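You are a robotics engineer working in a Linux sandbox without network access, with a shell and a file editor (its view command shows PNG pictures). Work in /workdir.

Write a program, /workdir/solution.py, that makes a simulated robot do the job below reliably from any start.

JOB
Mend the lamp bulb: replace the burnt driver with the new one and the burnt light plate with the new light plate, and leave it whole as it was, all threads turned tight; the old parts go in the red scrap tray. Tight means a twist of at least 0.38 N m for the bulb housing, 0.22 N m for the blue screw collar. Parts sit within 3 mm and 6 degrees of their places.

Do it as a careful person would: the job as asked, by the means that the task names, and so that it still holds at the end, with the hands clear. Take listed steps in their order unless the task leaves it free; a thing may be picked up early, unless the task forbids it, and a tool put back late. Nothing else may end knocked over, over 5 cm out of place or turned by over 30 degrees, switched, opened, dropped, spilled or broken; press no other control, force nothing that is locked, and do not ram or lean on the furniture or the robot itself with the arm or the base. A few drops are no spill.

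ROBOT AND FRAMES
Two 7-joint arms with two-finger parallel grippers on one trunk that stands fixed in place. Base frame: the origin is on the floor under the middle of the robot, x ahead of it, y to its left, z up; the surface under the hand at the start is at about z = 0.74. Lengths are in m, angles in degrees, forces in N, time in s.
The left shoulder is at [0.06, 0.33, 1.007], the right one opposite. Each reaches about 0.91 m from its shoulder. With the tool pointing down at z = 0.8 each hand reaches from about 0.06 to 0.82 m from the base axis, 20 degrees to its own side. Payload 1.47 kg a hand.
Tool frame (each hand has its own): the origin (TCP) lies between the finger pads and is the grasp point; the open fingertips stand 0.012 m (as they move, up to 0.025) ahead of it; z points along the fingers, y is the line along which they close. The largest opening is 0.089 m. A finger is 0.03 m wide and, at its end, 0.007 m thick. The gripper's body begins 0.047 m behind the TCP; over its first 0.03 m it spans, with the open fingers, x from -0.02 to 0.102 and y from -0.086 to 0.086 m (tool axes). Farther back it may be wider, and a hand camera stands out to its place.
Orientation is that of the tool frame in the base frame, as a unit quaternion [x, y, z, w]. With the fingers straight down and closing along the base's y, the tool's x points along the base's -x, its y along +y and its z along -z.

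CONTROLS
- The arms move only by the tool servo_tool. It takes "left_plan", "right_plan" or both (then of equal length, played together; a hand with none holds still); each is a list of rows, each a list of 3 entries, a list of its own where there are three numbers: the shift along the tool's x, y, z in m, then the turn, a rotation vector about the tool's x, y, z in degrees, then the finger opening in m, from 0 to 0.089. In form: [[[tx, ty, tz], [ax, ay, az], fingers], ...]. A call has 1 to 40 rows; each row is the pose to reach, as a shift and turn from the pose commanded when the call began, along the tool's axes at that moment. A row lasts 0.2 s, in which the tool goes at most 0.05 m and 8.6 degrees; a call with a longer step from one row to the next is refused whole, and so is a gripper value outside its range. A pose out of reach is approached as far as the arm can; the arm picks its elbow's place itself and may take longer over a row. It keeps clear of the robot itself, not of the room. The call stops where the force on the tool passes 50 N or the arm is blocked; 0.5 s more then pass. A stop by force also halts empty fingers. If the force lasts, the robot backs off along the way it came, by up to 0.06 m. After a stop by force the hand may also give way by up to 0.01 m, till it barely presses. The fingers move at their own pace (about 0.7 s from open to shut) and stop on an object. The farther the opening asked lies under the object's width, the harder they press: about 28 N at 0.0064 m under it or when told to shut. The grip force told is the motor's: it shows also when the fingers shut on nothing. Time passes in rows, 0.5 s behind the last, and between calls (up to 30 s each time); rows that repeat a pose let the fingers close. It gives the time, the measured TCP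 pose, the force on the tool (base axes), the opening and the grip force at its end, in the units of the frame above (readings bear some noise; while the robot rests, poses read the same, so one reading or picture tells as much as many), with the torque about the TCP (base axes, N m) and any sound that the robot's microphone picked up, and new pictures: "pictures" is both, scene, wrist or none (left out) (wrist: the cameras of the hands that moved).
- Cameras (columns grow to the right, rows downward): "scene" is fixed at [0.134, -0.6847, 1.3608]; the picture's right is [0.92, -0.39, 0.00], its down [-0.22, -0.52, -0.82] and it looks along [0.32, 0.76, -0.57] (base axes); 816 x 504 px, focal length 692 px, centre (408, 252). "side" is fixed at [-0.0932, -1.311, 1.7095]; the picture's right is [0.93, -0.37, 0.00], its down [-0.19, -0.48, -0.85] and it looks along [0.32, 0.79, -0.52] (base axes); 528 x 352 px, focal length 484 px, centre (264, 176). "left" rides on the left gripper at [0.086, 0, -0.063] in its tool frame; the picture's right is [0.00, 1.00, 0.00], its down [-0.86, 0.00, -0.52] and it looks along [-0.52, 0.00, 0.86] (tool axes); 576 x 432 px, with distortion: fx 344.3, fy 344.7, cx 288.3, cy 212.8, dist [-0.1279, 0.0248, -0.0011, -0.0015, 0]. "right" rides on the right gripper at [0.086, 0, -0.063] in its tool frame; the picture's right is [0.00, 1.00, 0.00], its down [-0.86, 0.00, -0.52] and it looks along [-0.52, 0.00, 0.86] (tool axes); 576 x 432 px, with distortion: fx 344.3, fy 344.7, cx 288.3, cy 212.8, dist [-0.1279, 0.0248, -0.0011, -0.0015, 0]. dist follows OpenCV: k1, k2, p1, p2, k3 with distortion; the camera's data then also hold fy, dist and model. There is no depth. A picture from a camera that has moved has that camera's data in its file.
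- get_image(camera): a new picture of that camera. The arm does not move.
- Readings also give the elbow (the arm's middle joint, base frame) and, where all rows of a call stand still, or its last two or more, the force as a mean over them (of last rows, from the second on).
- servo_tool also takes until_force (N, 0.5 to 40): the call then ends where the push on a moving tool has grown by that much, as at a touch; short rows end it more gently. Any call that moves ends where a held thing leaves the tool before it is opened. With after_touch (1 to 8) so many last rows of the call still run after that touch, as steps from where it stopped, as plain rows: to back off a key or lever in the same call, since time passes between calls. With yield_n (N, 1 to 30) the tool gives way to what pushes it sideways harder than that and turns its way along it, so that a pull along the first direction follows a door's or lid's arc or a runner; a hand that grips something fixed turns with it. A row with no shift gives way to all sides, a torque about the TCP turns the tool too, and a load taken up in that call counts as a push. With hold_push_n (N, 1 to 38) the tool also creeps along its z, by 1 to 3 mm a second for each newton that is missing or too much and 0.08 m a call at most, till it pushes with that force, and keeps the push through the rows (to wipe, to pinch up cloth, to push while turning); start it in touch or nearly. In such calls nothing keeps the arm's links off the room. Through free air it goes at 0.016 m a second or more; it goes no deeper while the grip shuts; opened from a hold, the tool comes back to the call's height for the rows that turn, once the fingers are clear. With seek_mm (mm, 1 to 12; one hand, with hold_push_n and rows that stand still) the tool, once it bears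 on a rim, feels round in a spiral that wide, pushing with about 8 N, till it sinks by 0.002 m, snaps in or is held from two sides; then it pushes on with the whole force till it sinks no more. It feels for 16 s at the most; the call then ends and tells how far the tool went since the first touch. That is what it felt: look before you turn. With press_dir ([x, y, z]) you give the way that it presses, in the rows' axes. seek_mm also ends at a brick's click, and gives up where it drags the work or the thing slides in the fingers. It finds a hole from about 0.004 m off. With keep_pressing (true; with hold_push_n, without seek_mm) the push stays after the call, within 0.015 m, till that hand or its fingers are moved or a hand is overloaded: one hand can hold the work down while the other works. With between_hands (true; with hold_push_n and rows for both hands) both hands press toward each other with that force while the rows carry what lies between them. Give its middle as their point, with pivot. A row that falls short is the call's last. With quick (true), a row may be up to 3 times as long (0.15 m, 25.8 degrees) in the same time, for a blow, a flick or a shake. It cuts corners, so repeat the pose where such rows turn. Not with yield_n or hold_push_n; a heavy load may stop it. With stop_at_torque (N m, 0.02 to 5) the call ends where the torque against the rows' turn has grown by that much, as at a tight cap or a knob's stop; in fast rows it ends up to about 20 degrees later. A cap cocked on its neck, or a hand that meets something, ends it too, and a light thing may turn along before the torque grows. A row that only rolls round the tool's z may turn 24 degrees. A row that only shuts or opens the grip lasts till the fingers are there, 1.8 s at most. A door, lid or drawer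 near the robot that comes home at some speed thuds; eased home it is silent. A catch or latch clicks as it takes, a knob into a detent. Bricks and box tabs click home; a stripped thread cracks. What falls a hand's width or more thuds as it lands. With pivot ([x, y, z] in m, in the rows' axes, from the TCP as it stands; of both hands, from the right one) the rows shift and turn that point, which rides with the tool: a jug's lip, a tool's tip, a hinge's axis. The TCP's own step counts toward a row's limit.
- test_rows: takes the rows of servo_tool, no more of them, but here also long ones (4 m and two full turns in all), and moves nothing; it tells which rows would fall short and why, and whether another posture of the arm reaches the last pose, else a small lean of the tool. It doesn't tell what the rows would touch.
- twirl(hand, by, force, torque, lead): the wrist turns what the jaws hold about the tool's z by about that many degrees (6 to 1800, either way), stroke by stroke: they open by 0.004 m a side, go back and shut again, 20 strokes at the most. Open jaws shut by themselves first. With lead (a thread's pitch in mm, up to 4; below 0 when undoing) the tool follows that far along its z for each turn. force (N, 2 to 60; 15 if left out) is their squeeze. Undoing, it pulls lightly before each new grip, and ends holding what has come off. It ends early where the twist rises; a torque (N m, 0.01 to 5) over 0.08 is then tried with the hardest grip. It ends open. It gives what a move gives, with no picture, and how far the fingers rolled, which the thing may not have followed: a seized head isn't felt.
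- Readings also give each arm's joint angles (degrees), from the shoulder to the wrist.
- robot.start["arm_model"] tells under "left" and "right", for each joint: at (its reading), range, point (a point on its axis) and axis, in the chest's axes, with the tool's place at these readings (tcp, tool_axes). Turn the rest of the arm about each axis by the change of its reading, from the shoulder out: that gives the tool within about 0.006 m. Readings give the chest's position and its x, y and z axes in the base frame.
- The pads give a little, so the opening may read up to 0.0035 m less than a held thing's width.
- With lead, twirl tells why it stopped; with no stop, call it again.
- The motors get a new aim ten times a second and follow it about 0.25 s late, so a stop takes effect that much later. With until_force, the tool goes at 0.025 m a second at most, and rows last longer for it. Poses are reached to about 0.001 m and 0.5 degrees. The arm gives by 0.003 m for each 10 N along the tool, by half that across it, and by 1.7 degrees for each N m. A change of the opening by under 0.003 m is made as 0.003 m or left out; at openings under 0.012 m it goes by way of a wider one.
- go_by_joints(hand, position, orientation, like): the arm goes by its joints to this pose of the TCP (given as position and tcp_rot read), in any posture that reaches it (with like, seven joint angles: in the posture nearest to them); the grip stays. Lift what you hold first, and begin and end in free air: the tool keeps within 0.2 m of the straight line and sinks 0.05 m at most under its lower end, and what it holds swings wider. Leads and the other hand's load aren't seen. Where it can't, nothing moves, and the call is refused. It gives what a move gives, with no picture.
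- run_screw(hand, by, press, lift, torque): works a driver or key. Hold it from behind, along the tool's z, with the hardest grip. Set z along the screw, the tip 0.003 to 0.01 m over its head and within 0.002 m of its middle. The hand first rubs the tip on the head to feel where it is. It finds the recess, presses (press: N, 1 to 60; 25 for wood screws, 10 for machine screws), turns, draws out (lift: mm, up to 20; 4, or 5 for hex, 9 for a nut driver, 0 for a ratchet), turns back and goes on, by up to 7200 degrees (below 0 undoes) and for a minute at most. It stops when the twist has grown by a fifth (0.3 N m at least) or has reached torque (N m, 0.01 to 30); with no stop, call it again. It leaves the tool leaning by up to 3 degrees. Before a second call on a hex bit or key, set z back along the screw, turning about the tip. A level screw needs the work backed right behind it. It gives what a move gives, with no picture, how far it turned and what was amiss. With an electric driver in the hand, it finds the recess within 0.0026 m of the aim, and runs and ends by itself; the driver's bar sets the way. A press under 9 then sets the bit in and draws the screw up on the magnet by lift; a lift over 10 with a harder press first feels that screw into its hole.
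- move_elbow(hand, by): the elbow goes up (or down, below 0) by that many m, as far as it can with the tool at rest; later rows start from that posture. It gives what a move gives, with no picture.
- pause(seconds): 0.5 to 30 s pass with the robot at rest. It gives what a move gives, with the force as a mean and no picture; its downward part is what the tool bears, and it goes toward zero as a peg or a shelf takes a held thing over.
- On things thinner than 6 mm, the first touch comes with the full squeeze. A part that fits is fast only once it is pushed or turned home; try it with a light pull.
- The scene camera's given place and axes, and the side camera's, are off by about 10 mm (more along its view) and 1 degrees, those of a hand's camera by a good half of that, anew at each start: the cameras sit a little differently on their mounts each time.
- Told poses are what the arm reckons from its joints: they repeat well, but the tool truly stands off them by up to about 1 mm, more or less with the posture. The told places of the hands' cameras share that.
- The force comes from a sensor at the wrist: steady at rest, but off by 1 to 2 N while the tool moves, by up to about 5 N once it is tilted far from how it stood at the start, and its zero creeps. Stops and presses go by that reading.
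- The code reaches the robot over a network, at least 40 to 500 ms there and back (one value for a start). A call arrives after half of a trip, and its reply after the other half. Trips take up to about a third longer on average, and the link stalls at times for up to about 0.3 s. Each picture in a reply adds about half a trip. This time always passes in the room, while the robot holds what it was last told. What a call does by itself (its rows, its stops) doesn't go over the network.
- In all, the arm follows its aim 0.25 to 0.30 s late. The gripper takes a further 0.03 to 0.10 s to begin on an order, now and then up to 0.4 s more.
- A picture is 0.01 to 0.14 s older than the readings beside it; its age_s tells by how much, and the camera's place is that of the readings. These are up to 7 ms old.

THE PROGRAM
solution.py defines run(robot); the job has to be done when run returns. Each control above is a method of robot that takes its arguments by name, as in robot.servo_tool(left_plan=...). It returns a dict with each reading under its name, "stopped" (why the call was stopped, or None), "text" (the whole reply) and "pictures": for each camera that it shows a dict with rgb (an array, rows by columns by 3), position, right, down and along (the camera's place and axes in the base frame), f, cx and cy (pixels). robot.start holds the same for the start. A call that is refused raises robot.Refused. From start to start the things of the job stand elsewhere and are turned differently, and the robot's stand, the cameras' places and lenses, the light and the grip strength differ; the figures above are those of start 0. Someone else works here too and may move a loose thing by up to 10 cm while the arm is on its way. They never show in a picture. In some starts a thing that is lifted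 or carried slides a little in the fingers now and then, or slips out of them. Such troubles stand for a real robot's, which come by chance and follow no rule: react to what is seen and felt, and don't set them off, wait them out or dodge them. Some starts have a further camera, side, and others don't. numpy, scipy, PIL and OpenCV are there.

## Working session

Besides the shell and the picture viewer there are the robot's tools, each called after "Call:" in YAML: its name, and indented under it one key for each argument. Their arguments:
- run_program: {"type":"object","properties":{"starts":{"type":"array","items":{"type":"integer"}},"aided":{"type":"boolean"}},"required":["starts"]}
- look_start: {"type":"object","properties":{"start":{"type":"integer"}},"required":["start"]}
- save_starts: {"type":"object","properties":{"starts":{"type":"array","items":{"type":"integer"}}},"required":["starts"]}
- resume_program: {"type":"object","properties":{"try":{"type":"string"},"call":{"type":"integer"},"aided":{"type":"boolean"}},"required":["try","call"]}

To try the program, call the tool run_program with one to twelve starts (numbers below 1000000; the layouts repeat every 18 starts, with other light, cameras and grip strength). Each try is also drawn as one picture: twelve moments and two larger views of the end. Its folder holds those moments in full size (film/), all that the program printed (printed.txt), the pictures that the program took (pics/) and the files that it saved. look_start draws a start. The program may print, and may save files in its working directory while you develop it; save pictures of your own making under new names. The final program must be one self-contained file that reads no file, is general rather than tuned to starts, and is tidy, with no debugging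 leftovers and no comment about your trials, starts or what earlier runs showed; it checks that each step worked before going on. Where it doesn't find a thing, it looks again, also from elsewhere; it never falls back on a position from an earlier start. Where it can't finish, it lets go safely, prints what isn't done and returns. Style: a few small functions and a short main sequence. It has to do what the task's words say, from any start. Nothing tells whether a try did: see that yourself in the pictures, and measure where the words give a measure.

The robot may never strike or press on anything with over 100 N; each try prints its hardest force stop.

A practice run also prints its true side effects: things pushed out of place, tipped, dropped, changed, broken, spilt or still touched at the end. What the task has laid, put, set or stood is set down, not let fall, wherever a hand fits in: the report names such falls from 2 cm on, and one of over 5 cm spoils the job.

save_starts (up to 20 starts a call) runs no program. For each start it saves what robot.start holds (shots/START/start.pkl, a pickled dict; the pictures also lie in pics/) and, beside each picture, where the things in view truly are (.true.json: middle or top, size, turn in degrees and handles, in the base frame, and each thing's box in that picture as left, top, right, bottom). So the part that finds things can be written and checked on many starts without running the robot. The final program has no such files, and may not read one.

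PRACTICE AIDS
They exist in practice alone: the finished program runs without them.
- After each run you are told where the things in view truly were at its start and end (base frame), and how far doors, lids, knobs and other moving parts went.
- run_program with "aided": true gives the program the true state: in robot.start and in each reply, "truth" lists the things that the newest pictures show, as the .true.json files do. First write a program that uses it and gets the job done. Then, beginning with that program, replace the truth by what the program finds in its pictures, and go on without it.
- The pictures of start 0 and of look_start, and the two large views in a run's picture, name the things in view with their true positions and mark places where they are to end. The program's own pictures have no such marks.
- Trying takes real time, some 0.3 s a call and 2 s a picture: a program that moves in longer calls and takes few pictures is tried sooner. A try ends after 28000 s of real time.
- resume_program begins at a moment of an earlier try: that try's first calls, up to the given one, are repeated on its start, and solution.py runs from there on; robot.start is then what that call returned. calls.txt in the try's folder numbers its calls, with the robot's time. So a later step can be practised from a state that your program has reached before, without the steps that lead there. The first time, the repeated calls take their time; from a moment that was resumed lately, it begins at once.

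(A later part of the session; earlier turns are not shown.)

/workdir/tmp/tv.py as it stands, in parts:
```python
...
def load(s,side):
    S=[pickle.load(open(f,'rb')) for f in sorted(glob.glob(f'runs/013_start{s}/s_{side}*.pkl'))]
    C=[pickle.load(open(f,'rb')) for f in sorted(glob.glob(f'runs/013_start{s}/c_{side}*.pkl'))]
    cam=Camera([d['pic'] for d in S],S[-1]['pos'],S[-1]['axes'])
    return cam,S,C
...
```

```bash
cd /workdir && grep -n 'RETRY the new driver slipped' runs/018_start4/log.txt; n=$(grep -n 'RETRY the new driver slipped' runs/018_start4/log.txt | tail -1 | cut -d: -f1); sed -n "$((n-18)),$((n+8))p" runs/018_start4/log.txt | sed -E 's/ +/ /g' | cut -c1-260; grep -n 'stopped' runs/018_start5/log.txt | grep -v 'force on the tool changed' | sed -E 's/ +/ /g' | cut -c1-330
```

```text
394:# RETRY the new driver slipped out of the fingers 
512:# RETRY the new driver slipped out of the fingers 
321 image left
# spot new driver ([ 0.459 -0.1393] 255 0 0 0.7300 2.1700) ([ 0.459 -0.1393] 252 0 0 0.7200 2.1500) ([ 0.459 -0.1394] 252 0 0 0.7000 2.1400) 
# at Pose(at=array([ 0.4603, -0.1395, 0.74 ]), yaw=254.25, tip=0, roll=0, score=np.float64(0.681173782211708)) 
322 L t552 n4 [ 0.4595 -0.1406 0.9301] y-195.1 l-0.1 F[0.0, -0.2, -0.6] T[0.01, -0.01, 0.0] o0.0888 g0 j[69, 95, 3] 
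323 L t554 n6 [ 0.4599 -0.1395 0.9294] y-105.8 l-0.1 F[0.0, -0.1, -0.6] T[0.0, -0.01, 0.0] o0.0888 g0 j[74, 99, 91] 
324 L t555 n3 [ 0.4602 -0.1391 0.8609] y-105.8 l-0.1 F[-0.1, -0.5, -0.6] T[0.07, -0.01, 0.0] o0.0888 g0 j[78, 94, 89] 
325 L t557 n2 [ 0.4606 -0.1395 0.861 ] y-105.8 l-0.2 F[-0.2, -0.2, -0.4] T[0.02, -0.02, 0.0] o0.0437 g0 j[78, 94, 89] 
326 L t559 n8 [ 0.4603 -0.1394 0.8305] y-105.8 l-0.1 F[-0.1, -0.3, -0.4] T[0.04, -0.01, 0.0] o0.0437 g0 j[80, 91, 88] until_force:4
327 L t561 n8 [ 0.4601 -0.1395 0.8011] y-105.8 l-0.2 F[0.1, -0.1, -0.6] T[0.01, 0.01, 0.01] o0.0437 g0 j[83, 90, 88] until_force:4
328 L t562 n2 [ 0.4601 -0.1394 0.8011] y-105.3 l-0.2 F[0.1, -0.1, -0.5] T[0.01, 0.01, 0.01] o0.0181 g28 j[83, 90, 88] 
 T new driver c[0.46, -0.14, 0.765] yaw 165.0 tilt 0 z[0.74, 0.79]
329 L t563 n2 [ 0.4602 -0.1393 0.8011] y-105.8 l0.1 F[0.1, -0.1, -0.3] T[0.01, 0.0, 0.01] o0.0389 g0 j[83, 89, 88] 
330 L t565 n6 [ 0.4603 -0.1398 0.8008] y-195.6 l-0.1 F[0.2, 0.0, -0.6] T[0.0, 0.02, 0.0] o0.0389 g0 j[80, 87, -2] 
331 L t566 n2 [ 0.4603 -0.1397 0.8007] y-195.7 l-0.1 F[-0.1, -0.3, -0.5] T[0.03, -0.01, 0.01] o0.0141 g26 j[80, 87, -2] 
 T new driver c[0.46, -0.14, 0.765] yaw 164.0 tilt 1 z[0.74, 0.79]
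# offset [-0.0004 -0.0004 -0.0003] 
332 L t567 n5 [ 0.4604 -0.1391 0.9296] y-195.7 l-0.1 F[-0.1, 0.1, -0.5] T[-0.03, -0.01, 0.0] o0.0040 g0 j[72, 98, 1] heard: thud stopped in row 5 (left hand): the held thing left the tool; the commanded pose is now the measured one
 T new driver c[0.457, -0.137, 0.767] yaw 165.0 tilt 10 z[0.74, 0.793]
# RETRY the new driver slipped out of the fingers 
# ==== step put_in new driver @04:53
333 L t568 n2 [ 0.4606 -0.1391 0.9296] y-195.7 l-0.1 F[-0.2, 0.1, -0.7] T[-0.03, -0.03, 0.0] o0.0080 g0 j[72, 98, 1] 
 T new driver c[0.461, -0.14, 0.765] yaw 165.0 tilt 0 z[0.74, 0.79]
334 L t570 n2 [ 0.4606 -0.139 0.9295] y-195.7 l-0.1 F[-0.3, -0.1, -0.4] T[0.01, -0.04, 0.0] o0.0888 g0 j[72, 98, 1] 
335 image left
336 image scene
337 L t573 n13 [ 0.4006 -0.0686 0.9953] y-109.4 l0.1 F[0.0, -0.1, -0.4] T[0.0, -0.01, 0.0] o0.0888 g0 j[70, 108, 78] 
338 image left
499:326 L t621 n11 [ 0.2799 -0.2579 0.7923] y90.0 l-64.9 F[-0.3, -0.2, 0.3] T[0.12, 0.01, 0.03] o0.0140 g23 j[-23, -40, -40] until_force:3 the left forearm leant on something, up to 19 N stops so far: 1 stopped in row 8 (left hand): the arm was blocked (forearm on something outside); the commanded pose is now th
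681:434 L t839 n16 [ 0.4447 -0.0295 0.8521] y28.1 l0.0 F[-0.3, 0.1, 0.4] T[0.14, 0.03, -0.11] o0.0588 g26 j[19, 51, -122] stop_at_torque:0.1200 stops so far: 1 stopped in row 14 (left hand): the torque grew by the amount asked; the commanded pose is now the measured one
872:563 L t1050 n20 [0.8629 0.284 0.9419] y-142.1 l-24.2 F[-138.0, 60.9, -18.7] T[-6.77, -12.67, 9.13] o0.0888 g0 j[105, 72, 46] left hand out of reach, approached as far as the arm can: row 16 (row 16: the arm is stretched; short by 0.018 stops so far: 2, the hardest at 218 N stopped in row 17 (left hand): the force on the tool
```

```bash
cd /workdir && grep -h 'l-6[45]' runs/018_start*/log.txt | grep -v until_force | grep ' g2' | sed -E 's/ +/ /g' | cut -c1-150; python3 - <<'E'
import pickle,glob,numpy as np
for f in sorted(glob.glob('runs/018_start5/p*.pkl')):
    n=int(f[-7:-4])
    if 270<n<345:
        p=pickle.load(open(f,'rb')); s=p['side']; st=p['state']; print(n,s,st[s+'_position'],st[s+'_elbow'],st[s+'_joint angles'])
E
grep -n 'T white diffuser' runs/017_start13/log.txt | grep 'z\[0.74' | cut -c1-100; grep -n 'step snap' runs/017_start13/log.txt; ls runs/018_start5/film
```

```text
190 L t366 n10 [0.326 0.0414 0.8245] y75.1 l-65.1 F[-0.5, 0.5, -0.5] T[-0.04, -0.02, 0.04] o0.0140 g26 j[35, 21, -128] 
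316 L t583 n10 [0.3264 0.0416 0.824 ] y75.1 l-64.9 F[-0.4, 0.0, -0.5] T[0.01, -0.02, 0.01] o0.0179 g28 j[35, 22, -128] 
223 R t403 n10 [ 0.3802 -0.3625 0.8243] y-90.0 l-65.1 F[0.1, 0.3, 0.6] T[-0.1, 0.03, -0.01] o0.0180 g28 j[37, 74, -151] 
222 L t394 n10 [0.3747 0.3174 0.8246] y-104.8 l-64.8 F[2.2, 2.2, -0.6] T[-0.1, 0.12, 0.21] o0.0179 g28 j[-63, 81, 162] 
324 L t571 n10 [0.3865 0.3176 0.8245] y-75.0 l-65.2 F[1.5, 3.3, 0.0] T[-0.23, 0.07, 0.33] o0.0179 g28 j[-40, 88, 160] 
198 L t342 n10 [ 0.4659 -0.1181 0.8248] y74.8 l-65.2 F[1.9, 2.2, -3.3] T[-0.6, 0.24, -0.15] o0.0181 g28 j[98, 75, -140] 
307 L t528 n10 [ 0.4662 -0.1184 0.8244] y75.2 l-64.8 F[1.8, 1.9, -3.1] T[-0.57, 0.24, -0.15] o0.0181 g28 j[109, 88, -137] 
186 L t365 n10 [ 0.28 -0.2379 0.8249] y-269.9 l-65.0 F[-0.1, 0.0, 0.4] T[0.12, 0.0, 0.0] o0.0140 g24 j[-24, -40, -35] 
324 L t616 n10 [ 0.2806 -0.2569 0.8249] y89.9 l-65.1 F[-0.3, -0.2, 0.0] T[0.07, 0.0, 0.03] o0.0140 g23 j[-21, -38, -38] 
275 left [0.3698, -0.2422, 0.9286] [0.2001, 0.1458, 1.1939] [44.8, 42.7, 37.5, 71.3, -45.5, 78.7, -75.1]
278 left [0.3299, -0.1542, 0.9946] [0.193, 0.25, 1.261] [14.5, 25.0, 57.4, 92.0, -21.6, 75.0, -105.4]
280 left [0.3305, -0.1537, 0.9956] [0.161, 0.237, 1.2709] [29.4, 18.8, 37.2, 92.4, -11.5, 72.9, 7.6]
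282 left [0.3307, -0.1541, 0.9951] [0.143, 0.2281, 1.274] [42.5, 16.6, 21.4, 92.4, -6.2, 72.2, 124.3]
284 left [0.3428, -0.1461, 0.9946] [0.145, 0.2299, 1.274] [41.5, 16.4, 20.7, 92.8, -6.0, 72.1, 123.9]
286 left [0.342, -0.1453, 0.9947] [0.1621, 0.2411, 1.272] [27.4, 18.4, 37.7, 93.1, -11.8, 72.4, 7.7]
288 left [0.3424, -0.145, 0.995] [0.1891, 0.2529, 1.2641] [14.3, 23.3, 54.9, 92.7, -19.7, 74.2, -106.9]
291 left [0.3918, -0.2292, 0.835] [0.2369, 0.156, 1.1709] [38.2, 47.8, 31.8, 75.5, -25.8, 64.0, -23.1]
299 left [0.2805, -0.2801, 0.9299] [0.1581, 0.129, 1.203] [60.6, 38.8, 14.7, 69.3, -9.5, 72.8, 89.9]
307 left [0.2467, -0.1895, 0.9949] [0.1141, 0.2152, 1.2761] [59.9, 15.3, 12.0, 93.3, -3.3, 71.8, 122.1]
309 left [0.2472, -0.1887, 0.9952] [0.128, 0.2202, 1.2749] [48.2, 16.2, 25.5, 93.6, -7.3, 71.9, 4.9]
311 left [0.2469, -0.1883, 0.9953] [0.147, 0.226, 1.2718] [35.4, 18.7, 41.1, 93.5, -12.9, 72.7, -111.2]
315 left [0.2801, -0.2798, 0.8342] [0.1519, 0.1099, 1.186] [66.0, 43.0, 6.0, 77.3, -4.8, 60.0, 87.8]
323 left [0.2798, -0.2801, 0.9301] [0.1728, 0.1319, 1.198] [54.7, 40.7, 24.7, 68.3, -16.5, 74.5, -11.4]
331 left [0.2474, -0.1878, 0.9952] [0.1612, 0.2288, 1.2679] [28.7, 20.9, 49.5, 93.3, -16.2, 73.3, -109.3]
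333 left [0.2466, -0.1887, 0.995] [0.135, 0.2223, 1.2741] [42.8, 17.1, 32.2, 93.5, -9.8, 72.2, 6.7]
335 left [0.247, -0.1885, 0.9953] [0.1201, 0.2181, 1.276] [54.2, 15.4, 18.5, 93.7, -5.2, 71.6, 123.6]
338 left [0.2794, -0.2802, 0.8347] [0.1811, 0.12, 1.1802] [55.6, 44.9, 21.2, 76.6, -17.0, 61.8, 79.3]
66:      T white diffuser c[0.489, 0.07, 0.771] yaw -46.0 tilt 0 z[0.747, 0.795]
68:      T white diffuser c[0.49, 0.07, 0.764] yaw -46.0 tilt 0 z[0.74, 0.788]
452:      T white diffuser c[0.498, 0.12, 0.764] yaw -44.0 tilt 0 z[0.74, 0.788]
474:      T white diffuser c[0.496, 0.12, 0.764] yaw -44.0 tilt 0 z[0.74, 0.788]
476:      T white diffuser c[0.497, 0.12, 0.764] yaw -44.0 tilt 0 z[0.74, 0.788]
479:      T white diffuser c[0.497, 0.119, 0.764] yaw -43.0 tilt 0 z[0.74, 0.788]
447:# ==== step snap_on_diffuser @04:07
462:# ==== step snap_on_diffuser @04:07
00_0s.png
01_35s.png
02_91s.png
03_133s.png
04_208s.png
05_299s.png
06_432s.png
07_586s.png
08_725s.png
09_850s.png
10_994s.png
11_1054s.png
```

```bash
cd /workdir; ls; cat build.py; wc -l src/*; cat src/a_head.py src/b_vision.py
```

```text
build.py
pics
runs
shots
solution.py
src
src_v1
start0
tmp
import sys,glob,re
mode=sys.argv[1] if len(sys.argv)>1 else 'dev'
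s=''.join(open(f).read() for f in sorted(glob.glob('/workdir/src/[a-y]_*.py')))
if mode=='final':
    s=''.join(l for l in s.splitlines(True) if not l.rstrip().endswith('#DEV'))
else:
    s+=open('/workdir/src/z_dev.py').read()
    for f in sys.argv[2:]: s+='\n'+open(f).read()
open('/workdir/solution.py','w').write(s); compile(s,'solution.py','exec'); print(mode,len(s.splitlines()),'lines')
  132 src/a_head.py
  143 src/b_vision.py
  163 src/c_arm.py
   97 src/d_bench.py
  321 src/e_job.py
   58 src/z_dev.py
  914 total
"""Mend the lamp bulb: strip it down, swap driver and light plate, and build it up again."""
from contextlib import suppress
from copy import copy
from dataclasses import dataclass, replace
from itertools import product

import cv2
import numpy as np
from scipy.ndimage import distance_transform_edt
from scipy.optimize import least_squares
from scipy.spatial.transform import Rotation

TABLE = 0.74
CLEAR = TABLE + 0.165    # the fingertips' height on their way
LEAD = 0.025             # from the TCP to the shut fingertips
OPEN = 0.089
NARROW = 0.0045          # the fingers' play round a driver inside the housing
TRAY_FLOOR = 0.004
PITCH = 0.002            # of the collar's thread
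TIGHT = 0.45             # N m; it passes through the collar's thread and the housing's
UP = np.array([0.0, 0.0, 1.0])
WOOD, PALE, BLUE, GREEN, YELLOW, RED, DARK, HIDDEN = range(1, 9)


class Failed(Exception):
    """The job cannot go on."""


class Retry(Failed):
    """A step went wrong and may be tried again."""


def turn(axis, degrees):
    return Rotation.from_euler(axis, degrees, degrees=True).as_matrix()


def bearing(vector):
    return np.degrees(np.arctan2(vector[1], vector[0]))


def wrapped(degrees, period=360):
    return (degrees + period / 2) % period - period / 2


def at_height(p, z):
    return np.array([p[0], p[1], z])


def gap(a, b):
    return np.linalg.norm(np.asarray(a)[..., :2] - np.asarray(b)[..., :2], axis=-1)


# ---------------------------------------------------------------- the things

def box(colour, xs, ys, zs):
    return colour, np.array(list(product(xs, ys, zs))) / 1000


def drum(colour, *rings):
    """A convex body of revolution, from (height, radius) pairs in mm."""
    angles = np.linspace(0, 2 * np.pi, 24, endpoint=False)
    return colour, np.array([(r * np.cos(a), r * np.sin(a), z) for z, r in rings for a in angles]) / 1000


@dataclass(eq=False, repr=False)
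class Thing:
    name: str
    shape: list             # convex coloured pieces, upright, with the foot at the origin
    key: int                # the colour that gives it away
    width: float = 0.0      # between the fingers
    hold: float = 0.0       # the fingertips' height over its foot in the grip
    seat: float = 0.0       # its foot's height over the table in the bulb
    round: bool = True

    @property
    def points(self):
        return np.concatenate([points for _, points in self.shape])

    @property
    def radius(self):
        return gap(self.points, (0, 0)).max()

    @property
    def height(self):
        return self.points[:, 2].max()

    @property
    def stances(self):
        """The (yaw, tip, roll) in which it may rest; a slender thing may have tipped over."""
        tipped = [(90, roll) for roll in (0, 90, 180, 270) if self.radius < 0.015]
        return [(yaw, *lie) for yaw in ([0] if self.round else range(0, 360, 45)) for lie in [(0, 0), *tipped]]


def driver_shape(board, coils, foot):
    return [box(board, (5.2, 7), (-9, 9), (0, 50)), box(board, (-7, 5.2), (-8.5, 8.5), (36, 50)),
            box(coils, (-3, 4), (-6.5, 6.5), (9, 36)), box(foot, (-6, 5.2), (-8, 8), (0, 9))]


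def plate_shape(colour):
    return [drum(colour, (0, 23), (2, 23)), drum(colour, (2, 7), (14, 7)), drum(PALE, (14, 7))]


DIFFUSER = Thing("diffuser", [drum(PALE, (0, 28.5), (36, 28.5), (44, 26), (48, 19))], PALE, 0.057, 0.004, 0.113)
COLLAR = Thing("collar", [drum(BLUE, (0, 29.3), (27, 29.3)), drum(BLUE, (27, 26), (33, 26)), drum(HIDDEN, (33, 22))], BLUE, 0.0585, 0.001, 0.086)
CUP = Thing("cooling cup", [drum(HIDDEN, (4, 24.4), (17, 24.4)), drum(PALE, (17, 24.4))], PALE, 0.0487, 0.004, 0.090)
NEW_PLATE = Thing("new light plate", plate_shape(PALE), PALE, 0.014, 0.004, 0.107)
OLD_PLATE = Thing("burnt light plate", plate_shape(HIDDEN), PALE, 0.014, 0.004, 0.107)
NEW_DRIVER = Thing("new driver", driver_shape(GREEN, BLUE, YELLOW), GREEN, 0.014, 0.036, 0.052, round=False)
OLD_DRIVER = Thing("burnt driver", driver_shape(DARK, DARK, DARK), DARK, 0.014, 0.036, 0.052, round=False)
TRAY = Thing("scrap tray", [box(RED, (-73, 73), (-58, 58), (0, 28))], RED, round=False)
BULB = Thing("bulb", [drum(HIDDEN, (20, 18), (50, 16), (76, 26), (86, 26)), drum(BLUE, (86, 29.3), (113, 29.3)),
                      drum(PALE, (113, 28.5), (149, 28.5), (157, 26), (161, 19))], BLUE)
BASE = Thing("base", [box(DARK, (-50, 50), (-50, 50), (0, 18)), drum(HIDDEN, (18, 27), (161, 31))], DARK, round=False)


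@dataclass
class Pose:
    """Where a thing rests: the point under its middle, its heading, and how it has tipped over."""
    at: np.ndarray
    yaw: float = 0.0
    tip: float = 0.0
    roll: float = 0.0
    score: float = 0.0

    def place(self, thing):
        axes = turn("z", self.yaw) @ turn("y", -self.tip) @ turn("z", self.roll)
        points = thing.points @ axes.T
        middle = axes[:, 2] * thing.height / 2
        shift = self.at - [middle[0], middle[1], points[:, 2].min() if self.tip else 0]
        return [(colour, piece @ axes.T + shift) for colour, piece in thing.shape]


# ---------------------------------------------------------------- seeing

def lens(picture):
    return np.array([[picture["f"], 0, picture["cx"]], [0, picture["fy"], picture["cy"]], [0, 0, 1]])


def closed(mask, size):
    disc = cv2.getStructuringElement(cv2.MORPH_ELLIPSE, (size, size))
    return cv2.morphologyEx(mask.astype(np.uint8), cv2.MORPH_CLOSE, disc) > 0


def log_colours(picture):
    """Red over green, green over blue, and brightness of the undistorted picture, as logarithms."""
    rgb = cv2.undistort(picture["rgb"], lens(picture), np.array(picture["dist"], float))
    r, g, b = cv2.split(np.log(cv2.GaussianBlur(rgb.astype(np.float32), (0, 0), 0.8) + 4))
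    return np.dstack([r - g, g - b, g])


class Camera:
    """A hand camera: colours are judged against the table, and its mount against the fingertips."""

    TIPS = np.array([[0.0104, -0.0509, 0.0125 - LEAD], [0.0104, 0.0509, 0.0125 - LEAD]])

    def __init__(self, pictures, pos, axes):
        """From pictures of the table with open fingers, the last one taken at this tool pose."""
        colours = np.array([log_colours(picture) for picture in pictures])
        a, b, v = np.moveaxis(colours, -1, 0)
        self.wood = np.median(colours[(abs(a - 0.2) < 0.2) & (abs(b - 0.4) < 0.22) & (v > 4)], axis=0)
        dark = cv2.morphologyEx((v.max(axis=0) < self.wood[2] - 0.65).astype(np.uint8), cv2.MORPH_OPEN, np.ones((7, 7)))
        dark[:len(dark) // 2] = 0
        blobs, stats = cv2.connectedComponentsWithStats(dark)[1:3]
        fingers = sorted(1 + np.argsort(stats[1:, cv2.CC_STAT_AREA])[-2:], key=lambda k: stats[k, 0])
        self.fingers = cv2.dilate(np.isin(blobs, fingers).astype(np.uint8), np.ones((7, 7))) > 0
        seen = []
        for k in fingers:
            pixels = np.argwhere(blobs == k)[:, ::-1]
            seen.append(pixels[pixels[:, 1] < pixels[:, 1].min() + 10].mean(axis=0))

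        def misfit(error):
            self.error = error
            return (View(self, pictures[-1], None).project(pos + self.TIPS @ axes.T) - seen).ravel()
        self.error = least_squares(misfit, np.zeros(4), x_scale=1e-3).x

    def view(self, picture):
        a, b, v = cv2.split(log_colours(picture) - self.wood)
        tests = {HIDDEN: self.fingers,
                 RED: (a > 0.3) & (b < 0.1),
                 GREEN: (a < -0.33) & (b > -0.15) & (v > -1.5),
                 BLUE: (a < -0.22) & (b < -0.33) & (v > -1.5),
                 PALE: closed((b < -0.1) & (a < -0.03) & (v > -0.35), 11),
                 YELLOW: (b > 0.17) & (a < 0.3 * b),
                 WOOD: (abs(a) < 0.05) & (abs(b) < 0.1) & (v > -0.7)}
        return View(self, picture, np.select(list(tests.values()), list(tests), DARK).astype(np.uint8))


class View:
    """A picture sorted into colours, with its camera's corrected pose."""

    def __init__(self, camera, picture, colours):
        axes = np.array([picture["right"], picture["down"], picture["along"]])
        self.eye = picture["position"] + camera.error[:3] @ axes
        self.matrix = lens(picture) @ turn("z", -np.degrees(camera.error[3])) @ axes
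        self.colours = colours

    def project(self, points):
        q = (points - self.eye) @ self.matrix.T
        return q[..., :2] / np.maximum(q[..., 2:], 0.01)

    def on_level(self, pixel, z):
        ray = np.linalg.solve(self.matrix, [*pixel, 1])
        return self.eye + ray * (z - self.eye[2]) / min(ray[2], -0.01)

    def sample(self, points):
        u, v = np.moveaxis(self.project(points).astype(np.float32), -1, 0)
        return cv2.remap(self.colours, u, v, cv2.INTER_NEAREST, borderValue=HIDDEN)

    def without(self, pieces):
        """The same view with these pieces blotted out."""
        view = copy(self)
        view.colours = self.colours.copy()
        for _, points in pieces:
            if np.all((points - self.eye) @ self.matrix[2] > 0.02):
                cv2.fillConvexPoly(view.colours, cv2.convexHull(self.project(points).astype(np.int32)), HIDDEN)
        return view

    def overlay(self, pieces):
        """The pieces as they would show, and the colours seen there, with a margin all round."""
        outlines = [(colour, self.project(points), np.linalg.norm(points.mean(axis=0) - self.eye))
                    for colour, points in pieces]
        pixels = np.concatenate([outline for _, outline, _ in outlines]).clip(-200, 800)
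        low, high = pixels.min(axis=0).astype(int) - 6, pixels.max(axis=0).astype(int) + 7
        seen = cv2.warpAffine(self.colours, np.c_[np.eye(2), -low], tuple(high - low),
                              flags=cv2.INTER_NEAREST, borderValue=HIDDEN)
        drawn = np.zeros_like(seen)
        for colour, outline, _ in sorted(outlines, key=lambda item: -item[2]):
            cv2.fillConvexPoly(drawn, cv2.convexHull(((outline - low) * 16).astype(np.int32)), colour, shift=4)
        return drawn, seen

    def match(self, pieces):
        """Up to 1: the share of the shape that shows its colours, less what spills over its outline."""
        drawn, seen = self.overlay(pieces)
        inside = (drawn > 0) & (drawn != HIDDEN)
        rim = cv2.dilate(drawn, np.ones((9, 9))).astype(bool) & (drawn == 0)
        spill = rim & np.isin(seen, [colour for colour, _ in pieces if colour != HIDDEN])
        visible = max((inside & (seen != HIDDEN)).sum(), 0.8 * inside.sum(), 1)
        return ((inside & (seen == drawn)).sum() - spill.sum()) / visible

    def on_ground(self, pieces):
        """Whether a good part of what surrounds the shape is the table or the tray."""
        drawn, seen = self.overlay(pieces)
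        around = seen[(cv2.dilate(drawn, np.ones((5, 5))) == 0) & (seen != HIDDEN)]
        return np.isin(around, (WOOD, RED)).sum() > 0.35 * around.size


def refine(views, thing, pose, step=0.004, finest=0.0002):
    """Shift and turn a pose until the thing's shape fits the views best."""
    def rated(trial):
        pieces = trial.place(thing)
        return replace(trial, score=np.mean([view.match(pieces) for view in views]))
    moves = [(1, 0, 0), (0, 1, 0)] + [(0, 0, 1)] * bool(pose.tip or not thing.round)
    pose = rated(pose)
    while step >= finest:
        best = max((rated(replace(pose, at=pose.at + [s * x, s * y, 0], yaw=pose.yaw + 3000 * s * a))
                    for x, y, a in moves for s in (step, -step)), key=lambda trial: trial.score)
        if best.score > pose.score:
            pose = best
        else:
            step /= 2
    return pose


def sightings(view, thing):
    """Rough places of the blobs that have the thing's key colour and about its size."""
    stats, middles = cv2.connectedComponentsWithStats(closed(view.colours == thing.key, 5).astype(np.uint8))[2:]
    height = np.concatenate([points for colour, points in thing.shape if colour == thing.key])[:, 2].mean()
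    for area, middle in zip(stats[1:, cv2.CC_STAT_AREA], middles[1:]):
        at = view.on_level(middle, TABLE + height) - height * UP
        if area > 25 and gap(at, view.eye) < 0.8 and abs(at[1]) < 0.5:
            expected = (view.overlay(Pose(at).place(thing))[0] == thing.key).sum()
            if 0.25 * expected < area < 4 * expected:
                yield at
```

```bash
cd /workdir; cat src/c_arm.py src/d_bench.py
```

```text
# ---------------------------------------------------------------- moving

def tool_axes(yaw, lean=0.0):
    """Fingers down, leaning toward the heading; the camera rides on the other side."""
    return turn("z", yaw) @ turn("y", -lean) @ np.diag([-1.0, 1.0, -1.0])


class Arm:
    """One arm, steered by its fingertips. Its wrist turns once round, from the heading away from its shoulder."""

    def __init__(self, robot, side):
        self.robot, self.side, self.state = robot, side, robot.start
        self.sign = 1 if side == "left" else -1
        self.shoulder = np.array([0.06, 0.33 * self.sign, 1.007])
        self.grip, self.camera, self.sounds = OPEN, None, ""
        self.held = self.load = self.load_lean = None
        self.yaw = self.heading(self.pos, 180 + self.sign * self.read("joint angles")[6])
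        self.adopt_pose()

    def read(self, name):
        return np.array(self.state[f"{self.side}_{name}"])

    @property
    def axes(self):
        return Rotation.from_quat(self.read("tcp_rot")).as_matrix()

    @property
    def pos(self):
        return self.read("position") + LEAD * self.axes[:, 2]

    def heading(self, p, by=0.0):
        return bearing(p - self.shoulder) + by

    def adopt_pose(self):
        self.ordered = self.pos, self.axes
        self.yaw += wrapped(bearing(self.axes[:, 1]) - 90 - self.yaw)
        self.lean = np.degrees(np.arctan2(-self.axes[2, 0], -self.axes[2, 2]))

    def play(self, poses, **options):
        """Pass through (x, y, z, yaw, lean) poses; returns why the arm stopped early, if it did.

        Rows count from the pose last ordered, which is drawn a part of the way toward the measured one."""
        origin, axes = self.ordered
        turns = [axes.T @ tool_axes(*pose[3:]) for pose in poses]
        rows = [[(axes.T @ (pose[:3] - origin) + LEAD * (UP - turned[:, 2])).tolist(),
                 Rotation.from_matrix(turned).as_rotvec(degrees=True).tolist(), self.grip]
                for pose, turned in zip(poses, turns)]
        try:
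            self.state = self.robot.servo_tool(**{self.side + "_plan": rows}, **options)
        except self.robot.Refused as reason:
            raise Retry(f"a move was refused: {reason}") from None
        self.sounds += self.state["text"].partition("heard")[2].partition("\n")[0]
        stopped, (*p, self.yaw, self.lean) = self.state["stopped"], poses[-1]
        if stopped or np.linalg.norm(self.pos - p) > 0.015:
            self.adopt_pose()
        else:
            axes = Rotation.from_matrix([tool_axes(self.yaw, self.lean), self.axes]).mean([0.7, 0.3]).as_matrix()
            self.ordered = 0.7 * np.array(p) + 0.3 * self.pos, axes
        if self.held and (self.read("opening") < self.held.width - 0.005 or "left the tool" in (stopped or "")):
            thing, self.held = self.held, None
            raise Retry(f"the {thing.name} slipped out of the fingers")
        return stopped

    def move(self, p, yaw=None, lean=None, step=0.04, twist=7.5, **options):
        """A straight move in rows of at most this step and twist."""
        start = np.r_[self.ordered[0], self.yaw, self.lean]
        end = np.r_[p, self.yaw if yaw is None else yaw, self.lean if lean is None else lean]
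        count = int(max(np.linalg.norm((end - start)[:3]) / step, np.linalg.norm((end - start)[3:]) / twist)) + 1
        poses = np.linspace(start, end, count + 1)[1:]
        for part in np.array_split(poses, -(-count // int(170 // twist))):
            if stopped := self.play([*part, part[-1]], **options):
                return stopped

    def go(self, p, yaw=None, lean=None):
        """A move through free air, which has to arrive."""
        if yaw is not None:
            yaw = self.heading(p, (yaw - self.heading(p)) % 360)
        for _ in range(3):
            rolls = np.linalg.norm(self.ordered[0] - p) < 0.002 and abs(self.lean) + abs(lean or 0) < 1
            if self.move(p, yaw, lean, twist=20 if rolls else 7.5):
                break
            if np.linalg.norm(self.pos - p) < 0.015:
                return
        raise Retry(f"the {self.side} hand did not get to {np.round(p, 2)}")

    def rise(self, z=CLEAR):
        if self.pos[2] < z - 0.005:
            self.go(at_height(self.pos, z), lean=np.clip(self.lean, -20, 20))

    def travel(self, p, yaw, lean=0.0):
        """Go to a pose over the top of everything that stands about."""
        if gap(self.pos, p) > 0.02 or abs(wrapped(yaw - self.yaw)) > 20:
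            self.rise()
            if p[2] < CLEAR:
                self.go(at_height(p, CLEAR), yaw, lean)
        self.go(p, yaw, lean)

    def lower(self, p, beyond=0.0, step=0.002, force=3):
        """Sink to the first touch, at most so far beyond a point; returns how far above the point that ended."""
        heights = np.linspace(self.pos[2], p[2] - beyond, max(int((self.pos[2] - p[2] + beyond) / step), 0) + 2)[1:]
        for part in np.array_split(heights, len(heights) // 12 + 1):
            if self.play([np.r_[p[:2], z, self.yaw, self.lean] for z in part], until_force=force):
                break
        return self.pos[2] - p[2]

    def stay(self, **options):
        return self.play([np.r_[self.ordered[0], self.yaw, self.lean]] * 2, **options)

    def fingers(self, opening):
        self.grip, self.held = float(np.clip(opening, 0, OPEN)), None
        self.stay()

    def seize(self, thing, pose=None):
        """Grip a thing, and note how it rests in relation to the hand."""
        self.fingers(thing.width - 0.01)
        if not -0.004 < self.read("opening") - thing.width < 0.006:
            raise Retry(f"the fingers did not close on the {thing.name}")
        pose = pose or Pose(self.pos - thing.hold * UP)
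        self.held, self.load_lean = thing, self.lean
        self.load = replace(pose, at=(pose.at - self.pos) * UP, yaw=pose.yaw - self.yaw)

    def let_go(self, room=0.03):
        self.fingers(self.read("opening") + room)
        self.rise()

    def picture(self):
        if not self.held and self.grip < OPEN:
            self.fingers(OPEN)
        return self.robot.get_image(camera=self.side)["pictures"][self.side]

    def look(self):
        return self.camera.view(self.picture())

    def look_round(self, p):
        """Views of a place from three sides."""
        p = at_height(p + 0.15 * (self.shoulder - p), 0.97)
        views = []
        for by in (60, 180, 300)[::1 if self.yaw < self.heading(self.pos, 180) else -1]:
            self.travel(p, self.heading(p, by))
            views.append(self.look())
        return views

    def survey(self, lookouts):
        """Views from high over the table."""
        pictures = []
        self.rise()
        for x, y, yaw in lookouts:
            self.go(np.array([x, y * self.sign, 1.125]), yaw * self.sign, 0)
            pictures.append(self.picture())
        self.camera = self.camera or Camera(pictures, self.pos, self.axes)
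        self.withdraw()
        return [self.camera.view(picture) for picture in pictures]

    def withdraw(self):
        """Up and out to the arm's own side."""
        rest = np.array([0.29, 0.56 * self.sign, 1.075])
        if gap(self.pos, rest) > 0.02:
            self.rise()
            self.move(at_height(self.pos + 0.1 * (self.shoulder - self.pos), rest[2]))
            self.go(rest, self.heading(rest, 180 - 120 * self.sign), 0)
            self.state = self.robot.move_elbow(hand=self.side, by=0.2)


# ---------------------------------------------------------------- the table and what stands on it

LOOKOUTS = [(0.25, 0.25, 10), (0.27, 0.05, -20), (0.5, 0.2, 10)]
OTHER_LOOKOUTS = [(0.4, 0.35, -90), (0.55, 0.1, 130), (0.4, 0.0, 50)]
YAWS = np.arange(0, 360, 15)
CELL = 0.005
GRID = np.stack(np.meshgrid(np.arange(0, 1, CELL), np.arange(-0.6, 0.6, CELL), [TABLE], indexing="ij"), -1)[:, :, 0]
HAND = np.array([*product((-15, 15), (-62, 62), [-35]), *product((-15, 15), (-80, 80), [-55]),
                 *product((-22, 22), (-86, -43, 0, 43, 86), [-72]), *product((60, 102), (-20, 20), [-72]),
                 *product((-45, 45), (-55, 0, 55), (-125, -205, -295))]) / 1000


class Bench:
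    """Where things are, and where there is room. A part without a place is in the bulb or in a hand."""

    def __init__(self, arms):
        self.arms, self.places, self.fixed = arms, {}, []
        for arm in arms:
            arm.withdraw()
        views = [view for arm in arms for view in arm.survey(LOOKOUTS)]
        bare = np.isin([view.sample(GRID) for view in views], (WOOD, RED)).any(axis=0)
        bare = cv2.medianBlur(bare.astype(np.uint8), 3) > 0
        self.room = (distance_transform_edt(bare) - distance_transform_edt(~bare)) * CELL
        cv2.imwrite("room.png", np.clip(128 + self.room * 1200 + 30 * np.sign(self.room), 0, 255)[::-1, ::-1].astype(np.uint8))  #DEV
        for thing in (BULB, TRAY, NEW_DRIVER, NEW_PLATE):
            self.spot(thing, views) or self.search(thing)
        self.bulb = self.places.pop(BULB).at
        base = max((refine(views, BASE, Pose(self.bulb, yaw)) for yaw in (-30, 0, 30)), key=lambda pose: pose.score)
        self.base_yaw, self.fixed = wrapped(base.yaw, 90), base.place(BASE)
        note("base", self.bulb, self.base_yaw)  #DEV

    def in_tray(self, p):
        tray = self.places.get(TRAY)
        return bool(tray) and np.all(abs(turn("z", -tray.yaw) @ (p - tray.at))[:2] < (0.07, 0.055))

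    def spot(self, thing, views):
        """Note the thing's place, if the views show it apart from the other things."""
        others = [piece for other, pose in self.places.items() if other not in (thing, TRAY) for piece in pose.place(other)]
        views = [view.without(others + self.fixed) for view in views]
        poses = []
        for view in views:
            for at in sightings(view, thing):
                at = at + TRAY_FLOOR * UP * (thing is not TRAY and self.in_tray(at))
                fits = [refine([view], thing, Pose(at, *stance), finest=0.002) for stance in thing.stances]
                poses += [pose for pose in fits if pose.score > 0.45 and (thing is BULB or view.on_ground(pose.place(thing)))]
        note("spot", thing.name, *[(p.at[:2], round(p.yaw), p.tip, p.roll, round(p.score, 2), round(sum(max(v.match(p.place(thing)), 0) for v in views), 2)) for p in sorted(poses, key=lambda p: -sum(max(v.match(p.place(thing)), 0) for v in views))[:3]])  #DEV
        if poses:
            best = max(poses, key=lambda pose: sum(max(view.match(pose.place(thing)), 0) for view in views))
            self.places[thing] = refine([view for view in views if view.match(best.place(thing)) > 0.4], thing, best)
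            note("   at", self.places[thing])  #DEV
            return self.places[thing]

    def search(self, thing):
        for lookouts, arm in product((LOOKOUTS, OTHER_LOOKOUTS), self.arms[::-1]):
            if pose := self.spot(thing, self.take_turn(arm).survey(lookouts)):
                return pose
        raise Failed(f"the {thing.name} is nowhere to be seen")

    def take_turn(self, arm):
        """Get the other arm out of this one's way."""
        for other in self.arms:
            if other is not arm:
                other.withdraw()
        return arm

    def clearance(self, points, but=None):
        """How far points keep from things; what is unknown is taken to slope up from the bare table."""
        cells = np.clip(((points - GRID[0, 0])[..., :2] / CELL).round().astype(int), 0, np.array(self.room.shape) - 1)
        heights = points[..., 2] - TABLE
        drums = [(self.bulb, 0.03, 0.12)] + [(pose.at, thing.radius, thing.height)
                                             for thing, pose in self.places.items() if thing is not but]
        return np.min([self.room[cells[..., 0], cells[..., 1]] + heights / 2, heights]
                      + [np.maximum(gap(points, at) - radius, heights - top) for at, radius, top in drums], axis=0)

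    def ease(self, arm, p, yaw, lean=0.0, but=None):
        """The least margin of a hand's pose: to things, to the ends of its reach, to its wrist's stops."""
        axes = tool_axes(yaw, lean)
        reach = np.linalg.norm(at_height(p, CLEAR) - 0.295 * axes[:, 2] - arm.shoulder)
        roll = abs(wrapped(yaw - arm.heading(p))) - 20
        return min(self.clearance(p + HAND @ axes.T, but).min(), 0.72 - reach, reach - 0.3, roll / 1000, 0.03)

    def way(self, arm, p, yaws=YAWS, leans=(0, -10, 10, -20, 20), turns=(0,), but=None):
        """(margin, yaw, lean) of the easiest way to hold the hand at a point and turn it there."""
        ways = [(min(self.ease(arm, p, yaw + extra, lean, but) for extra in turns) - abs(lean) / 500, yaw, lean)
                for yaw, lean in product(yaws, leans)]
        return max(ways, key=lambda way: way[0] - abs(wrapped(way[1] - arm.heading(p, 150))) / 1e5)

    def free_spots(self, arms):
        """(merit, spot) of the roomiest places near the bulb that these arms reach."""
        spots = GRID[::4, ::4].reshape(-1, 3)
        room = np.min([self.room[::4, ::4].ravel(), gap(spots, self.bulb) - 0.07]
                      + [gap(spots, pose.at) - thing.radius for thing, pose in self.places.items()]
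                      + [0.26 - abs(gap(spots, arm.shoulder) - 0.48) for arm in arms], axis=0)
        merits = np.minimum(room, 0.085) - 0.05 * gap(spots, self.bulb) - 0.03 * spots[:, 0]
        return [(merits[k], spots[k]) for k in np.argsort(-merits)[:40]]
```

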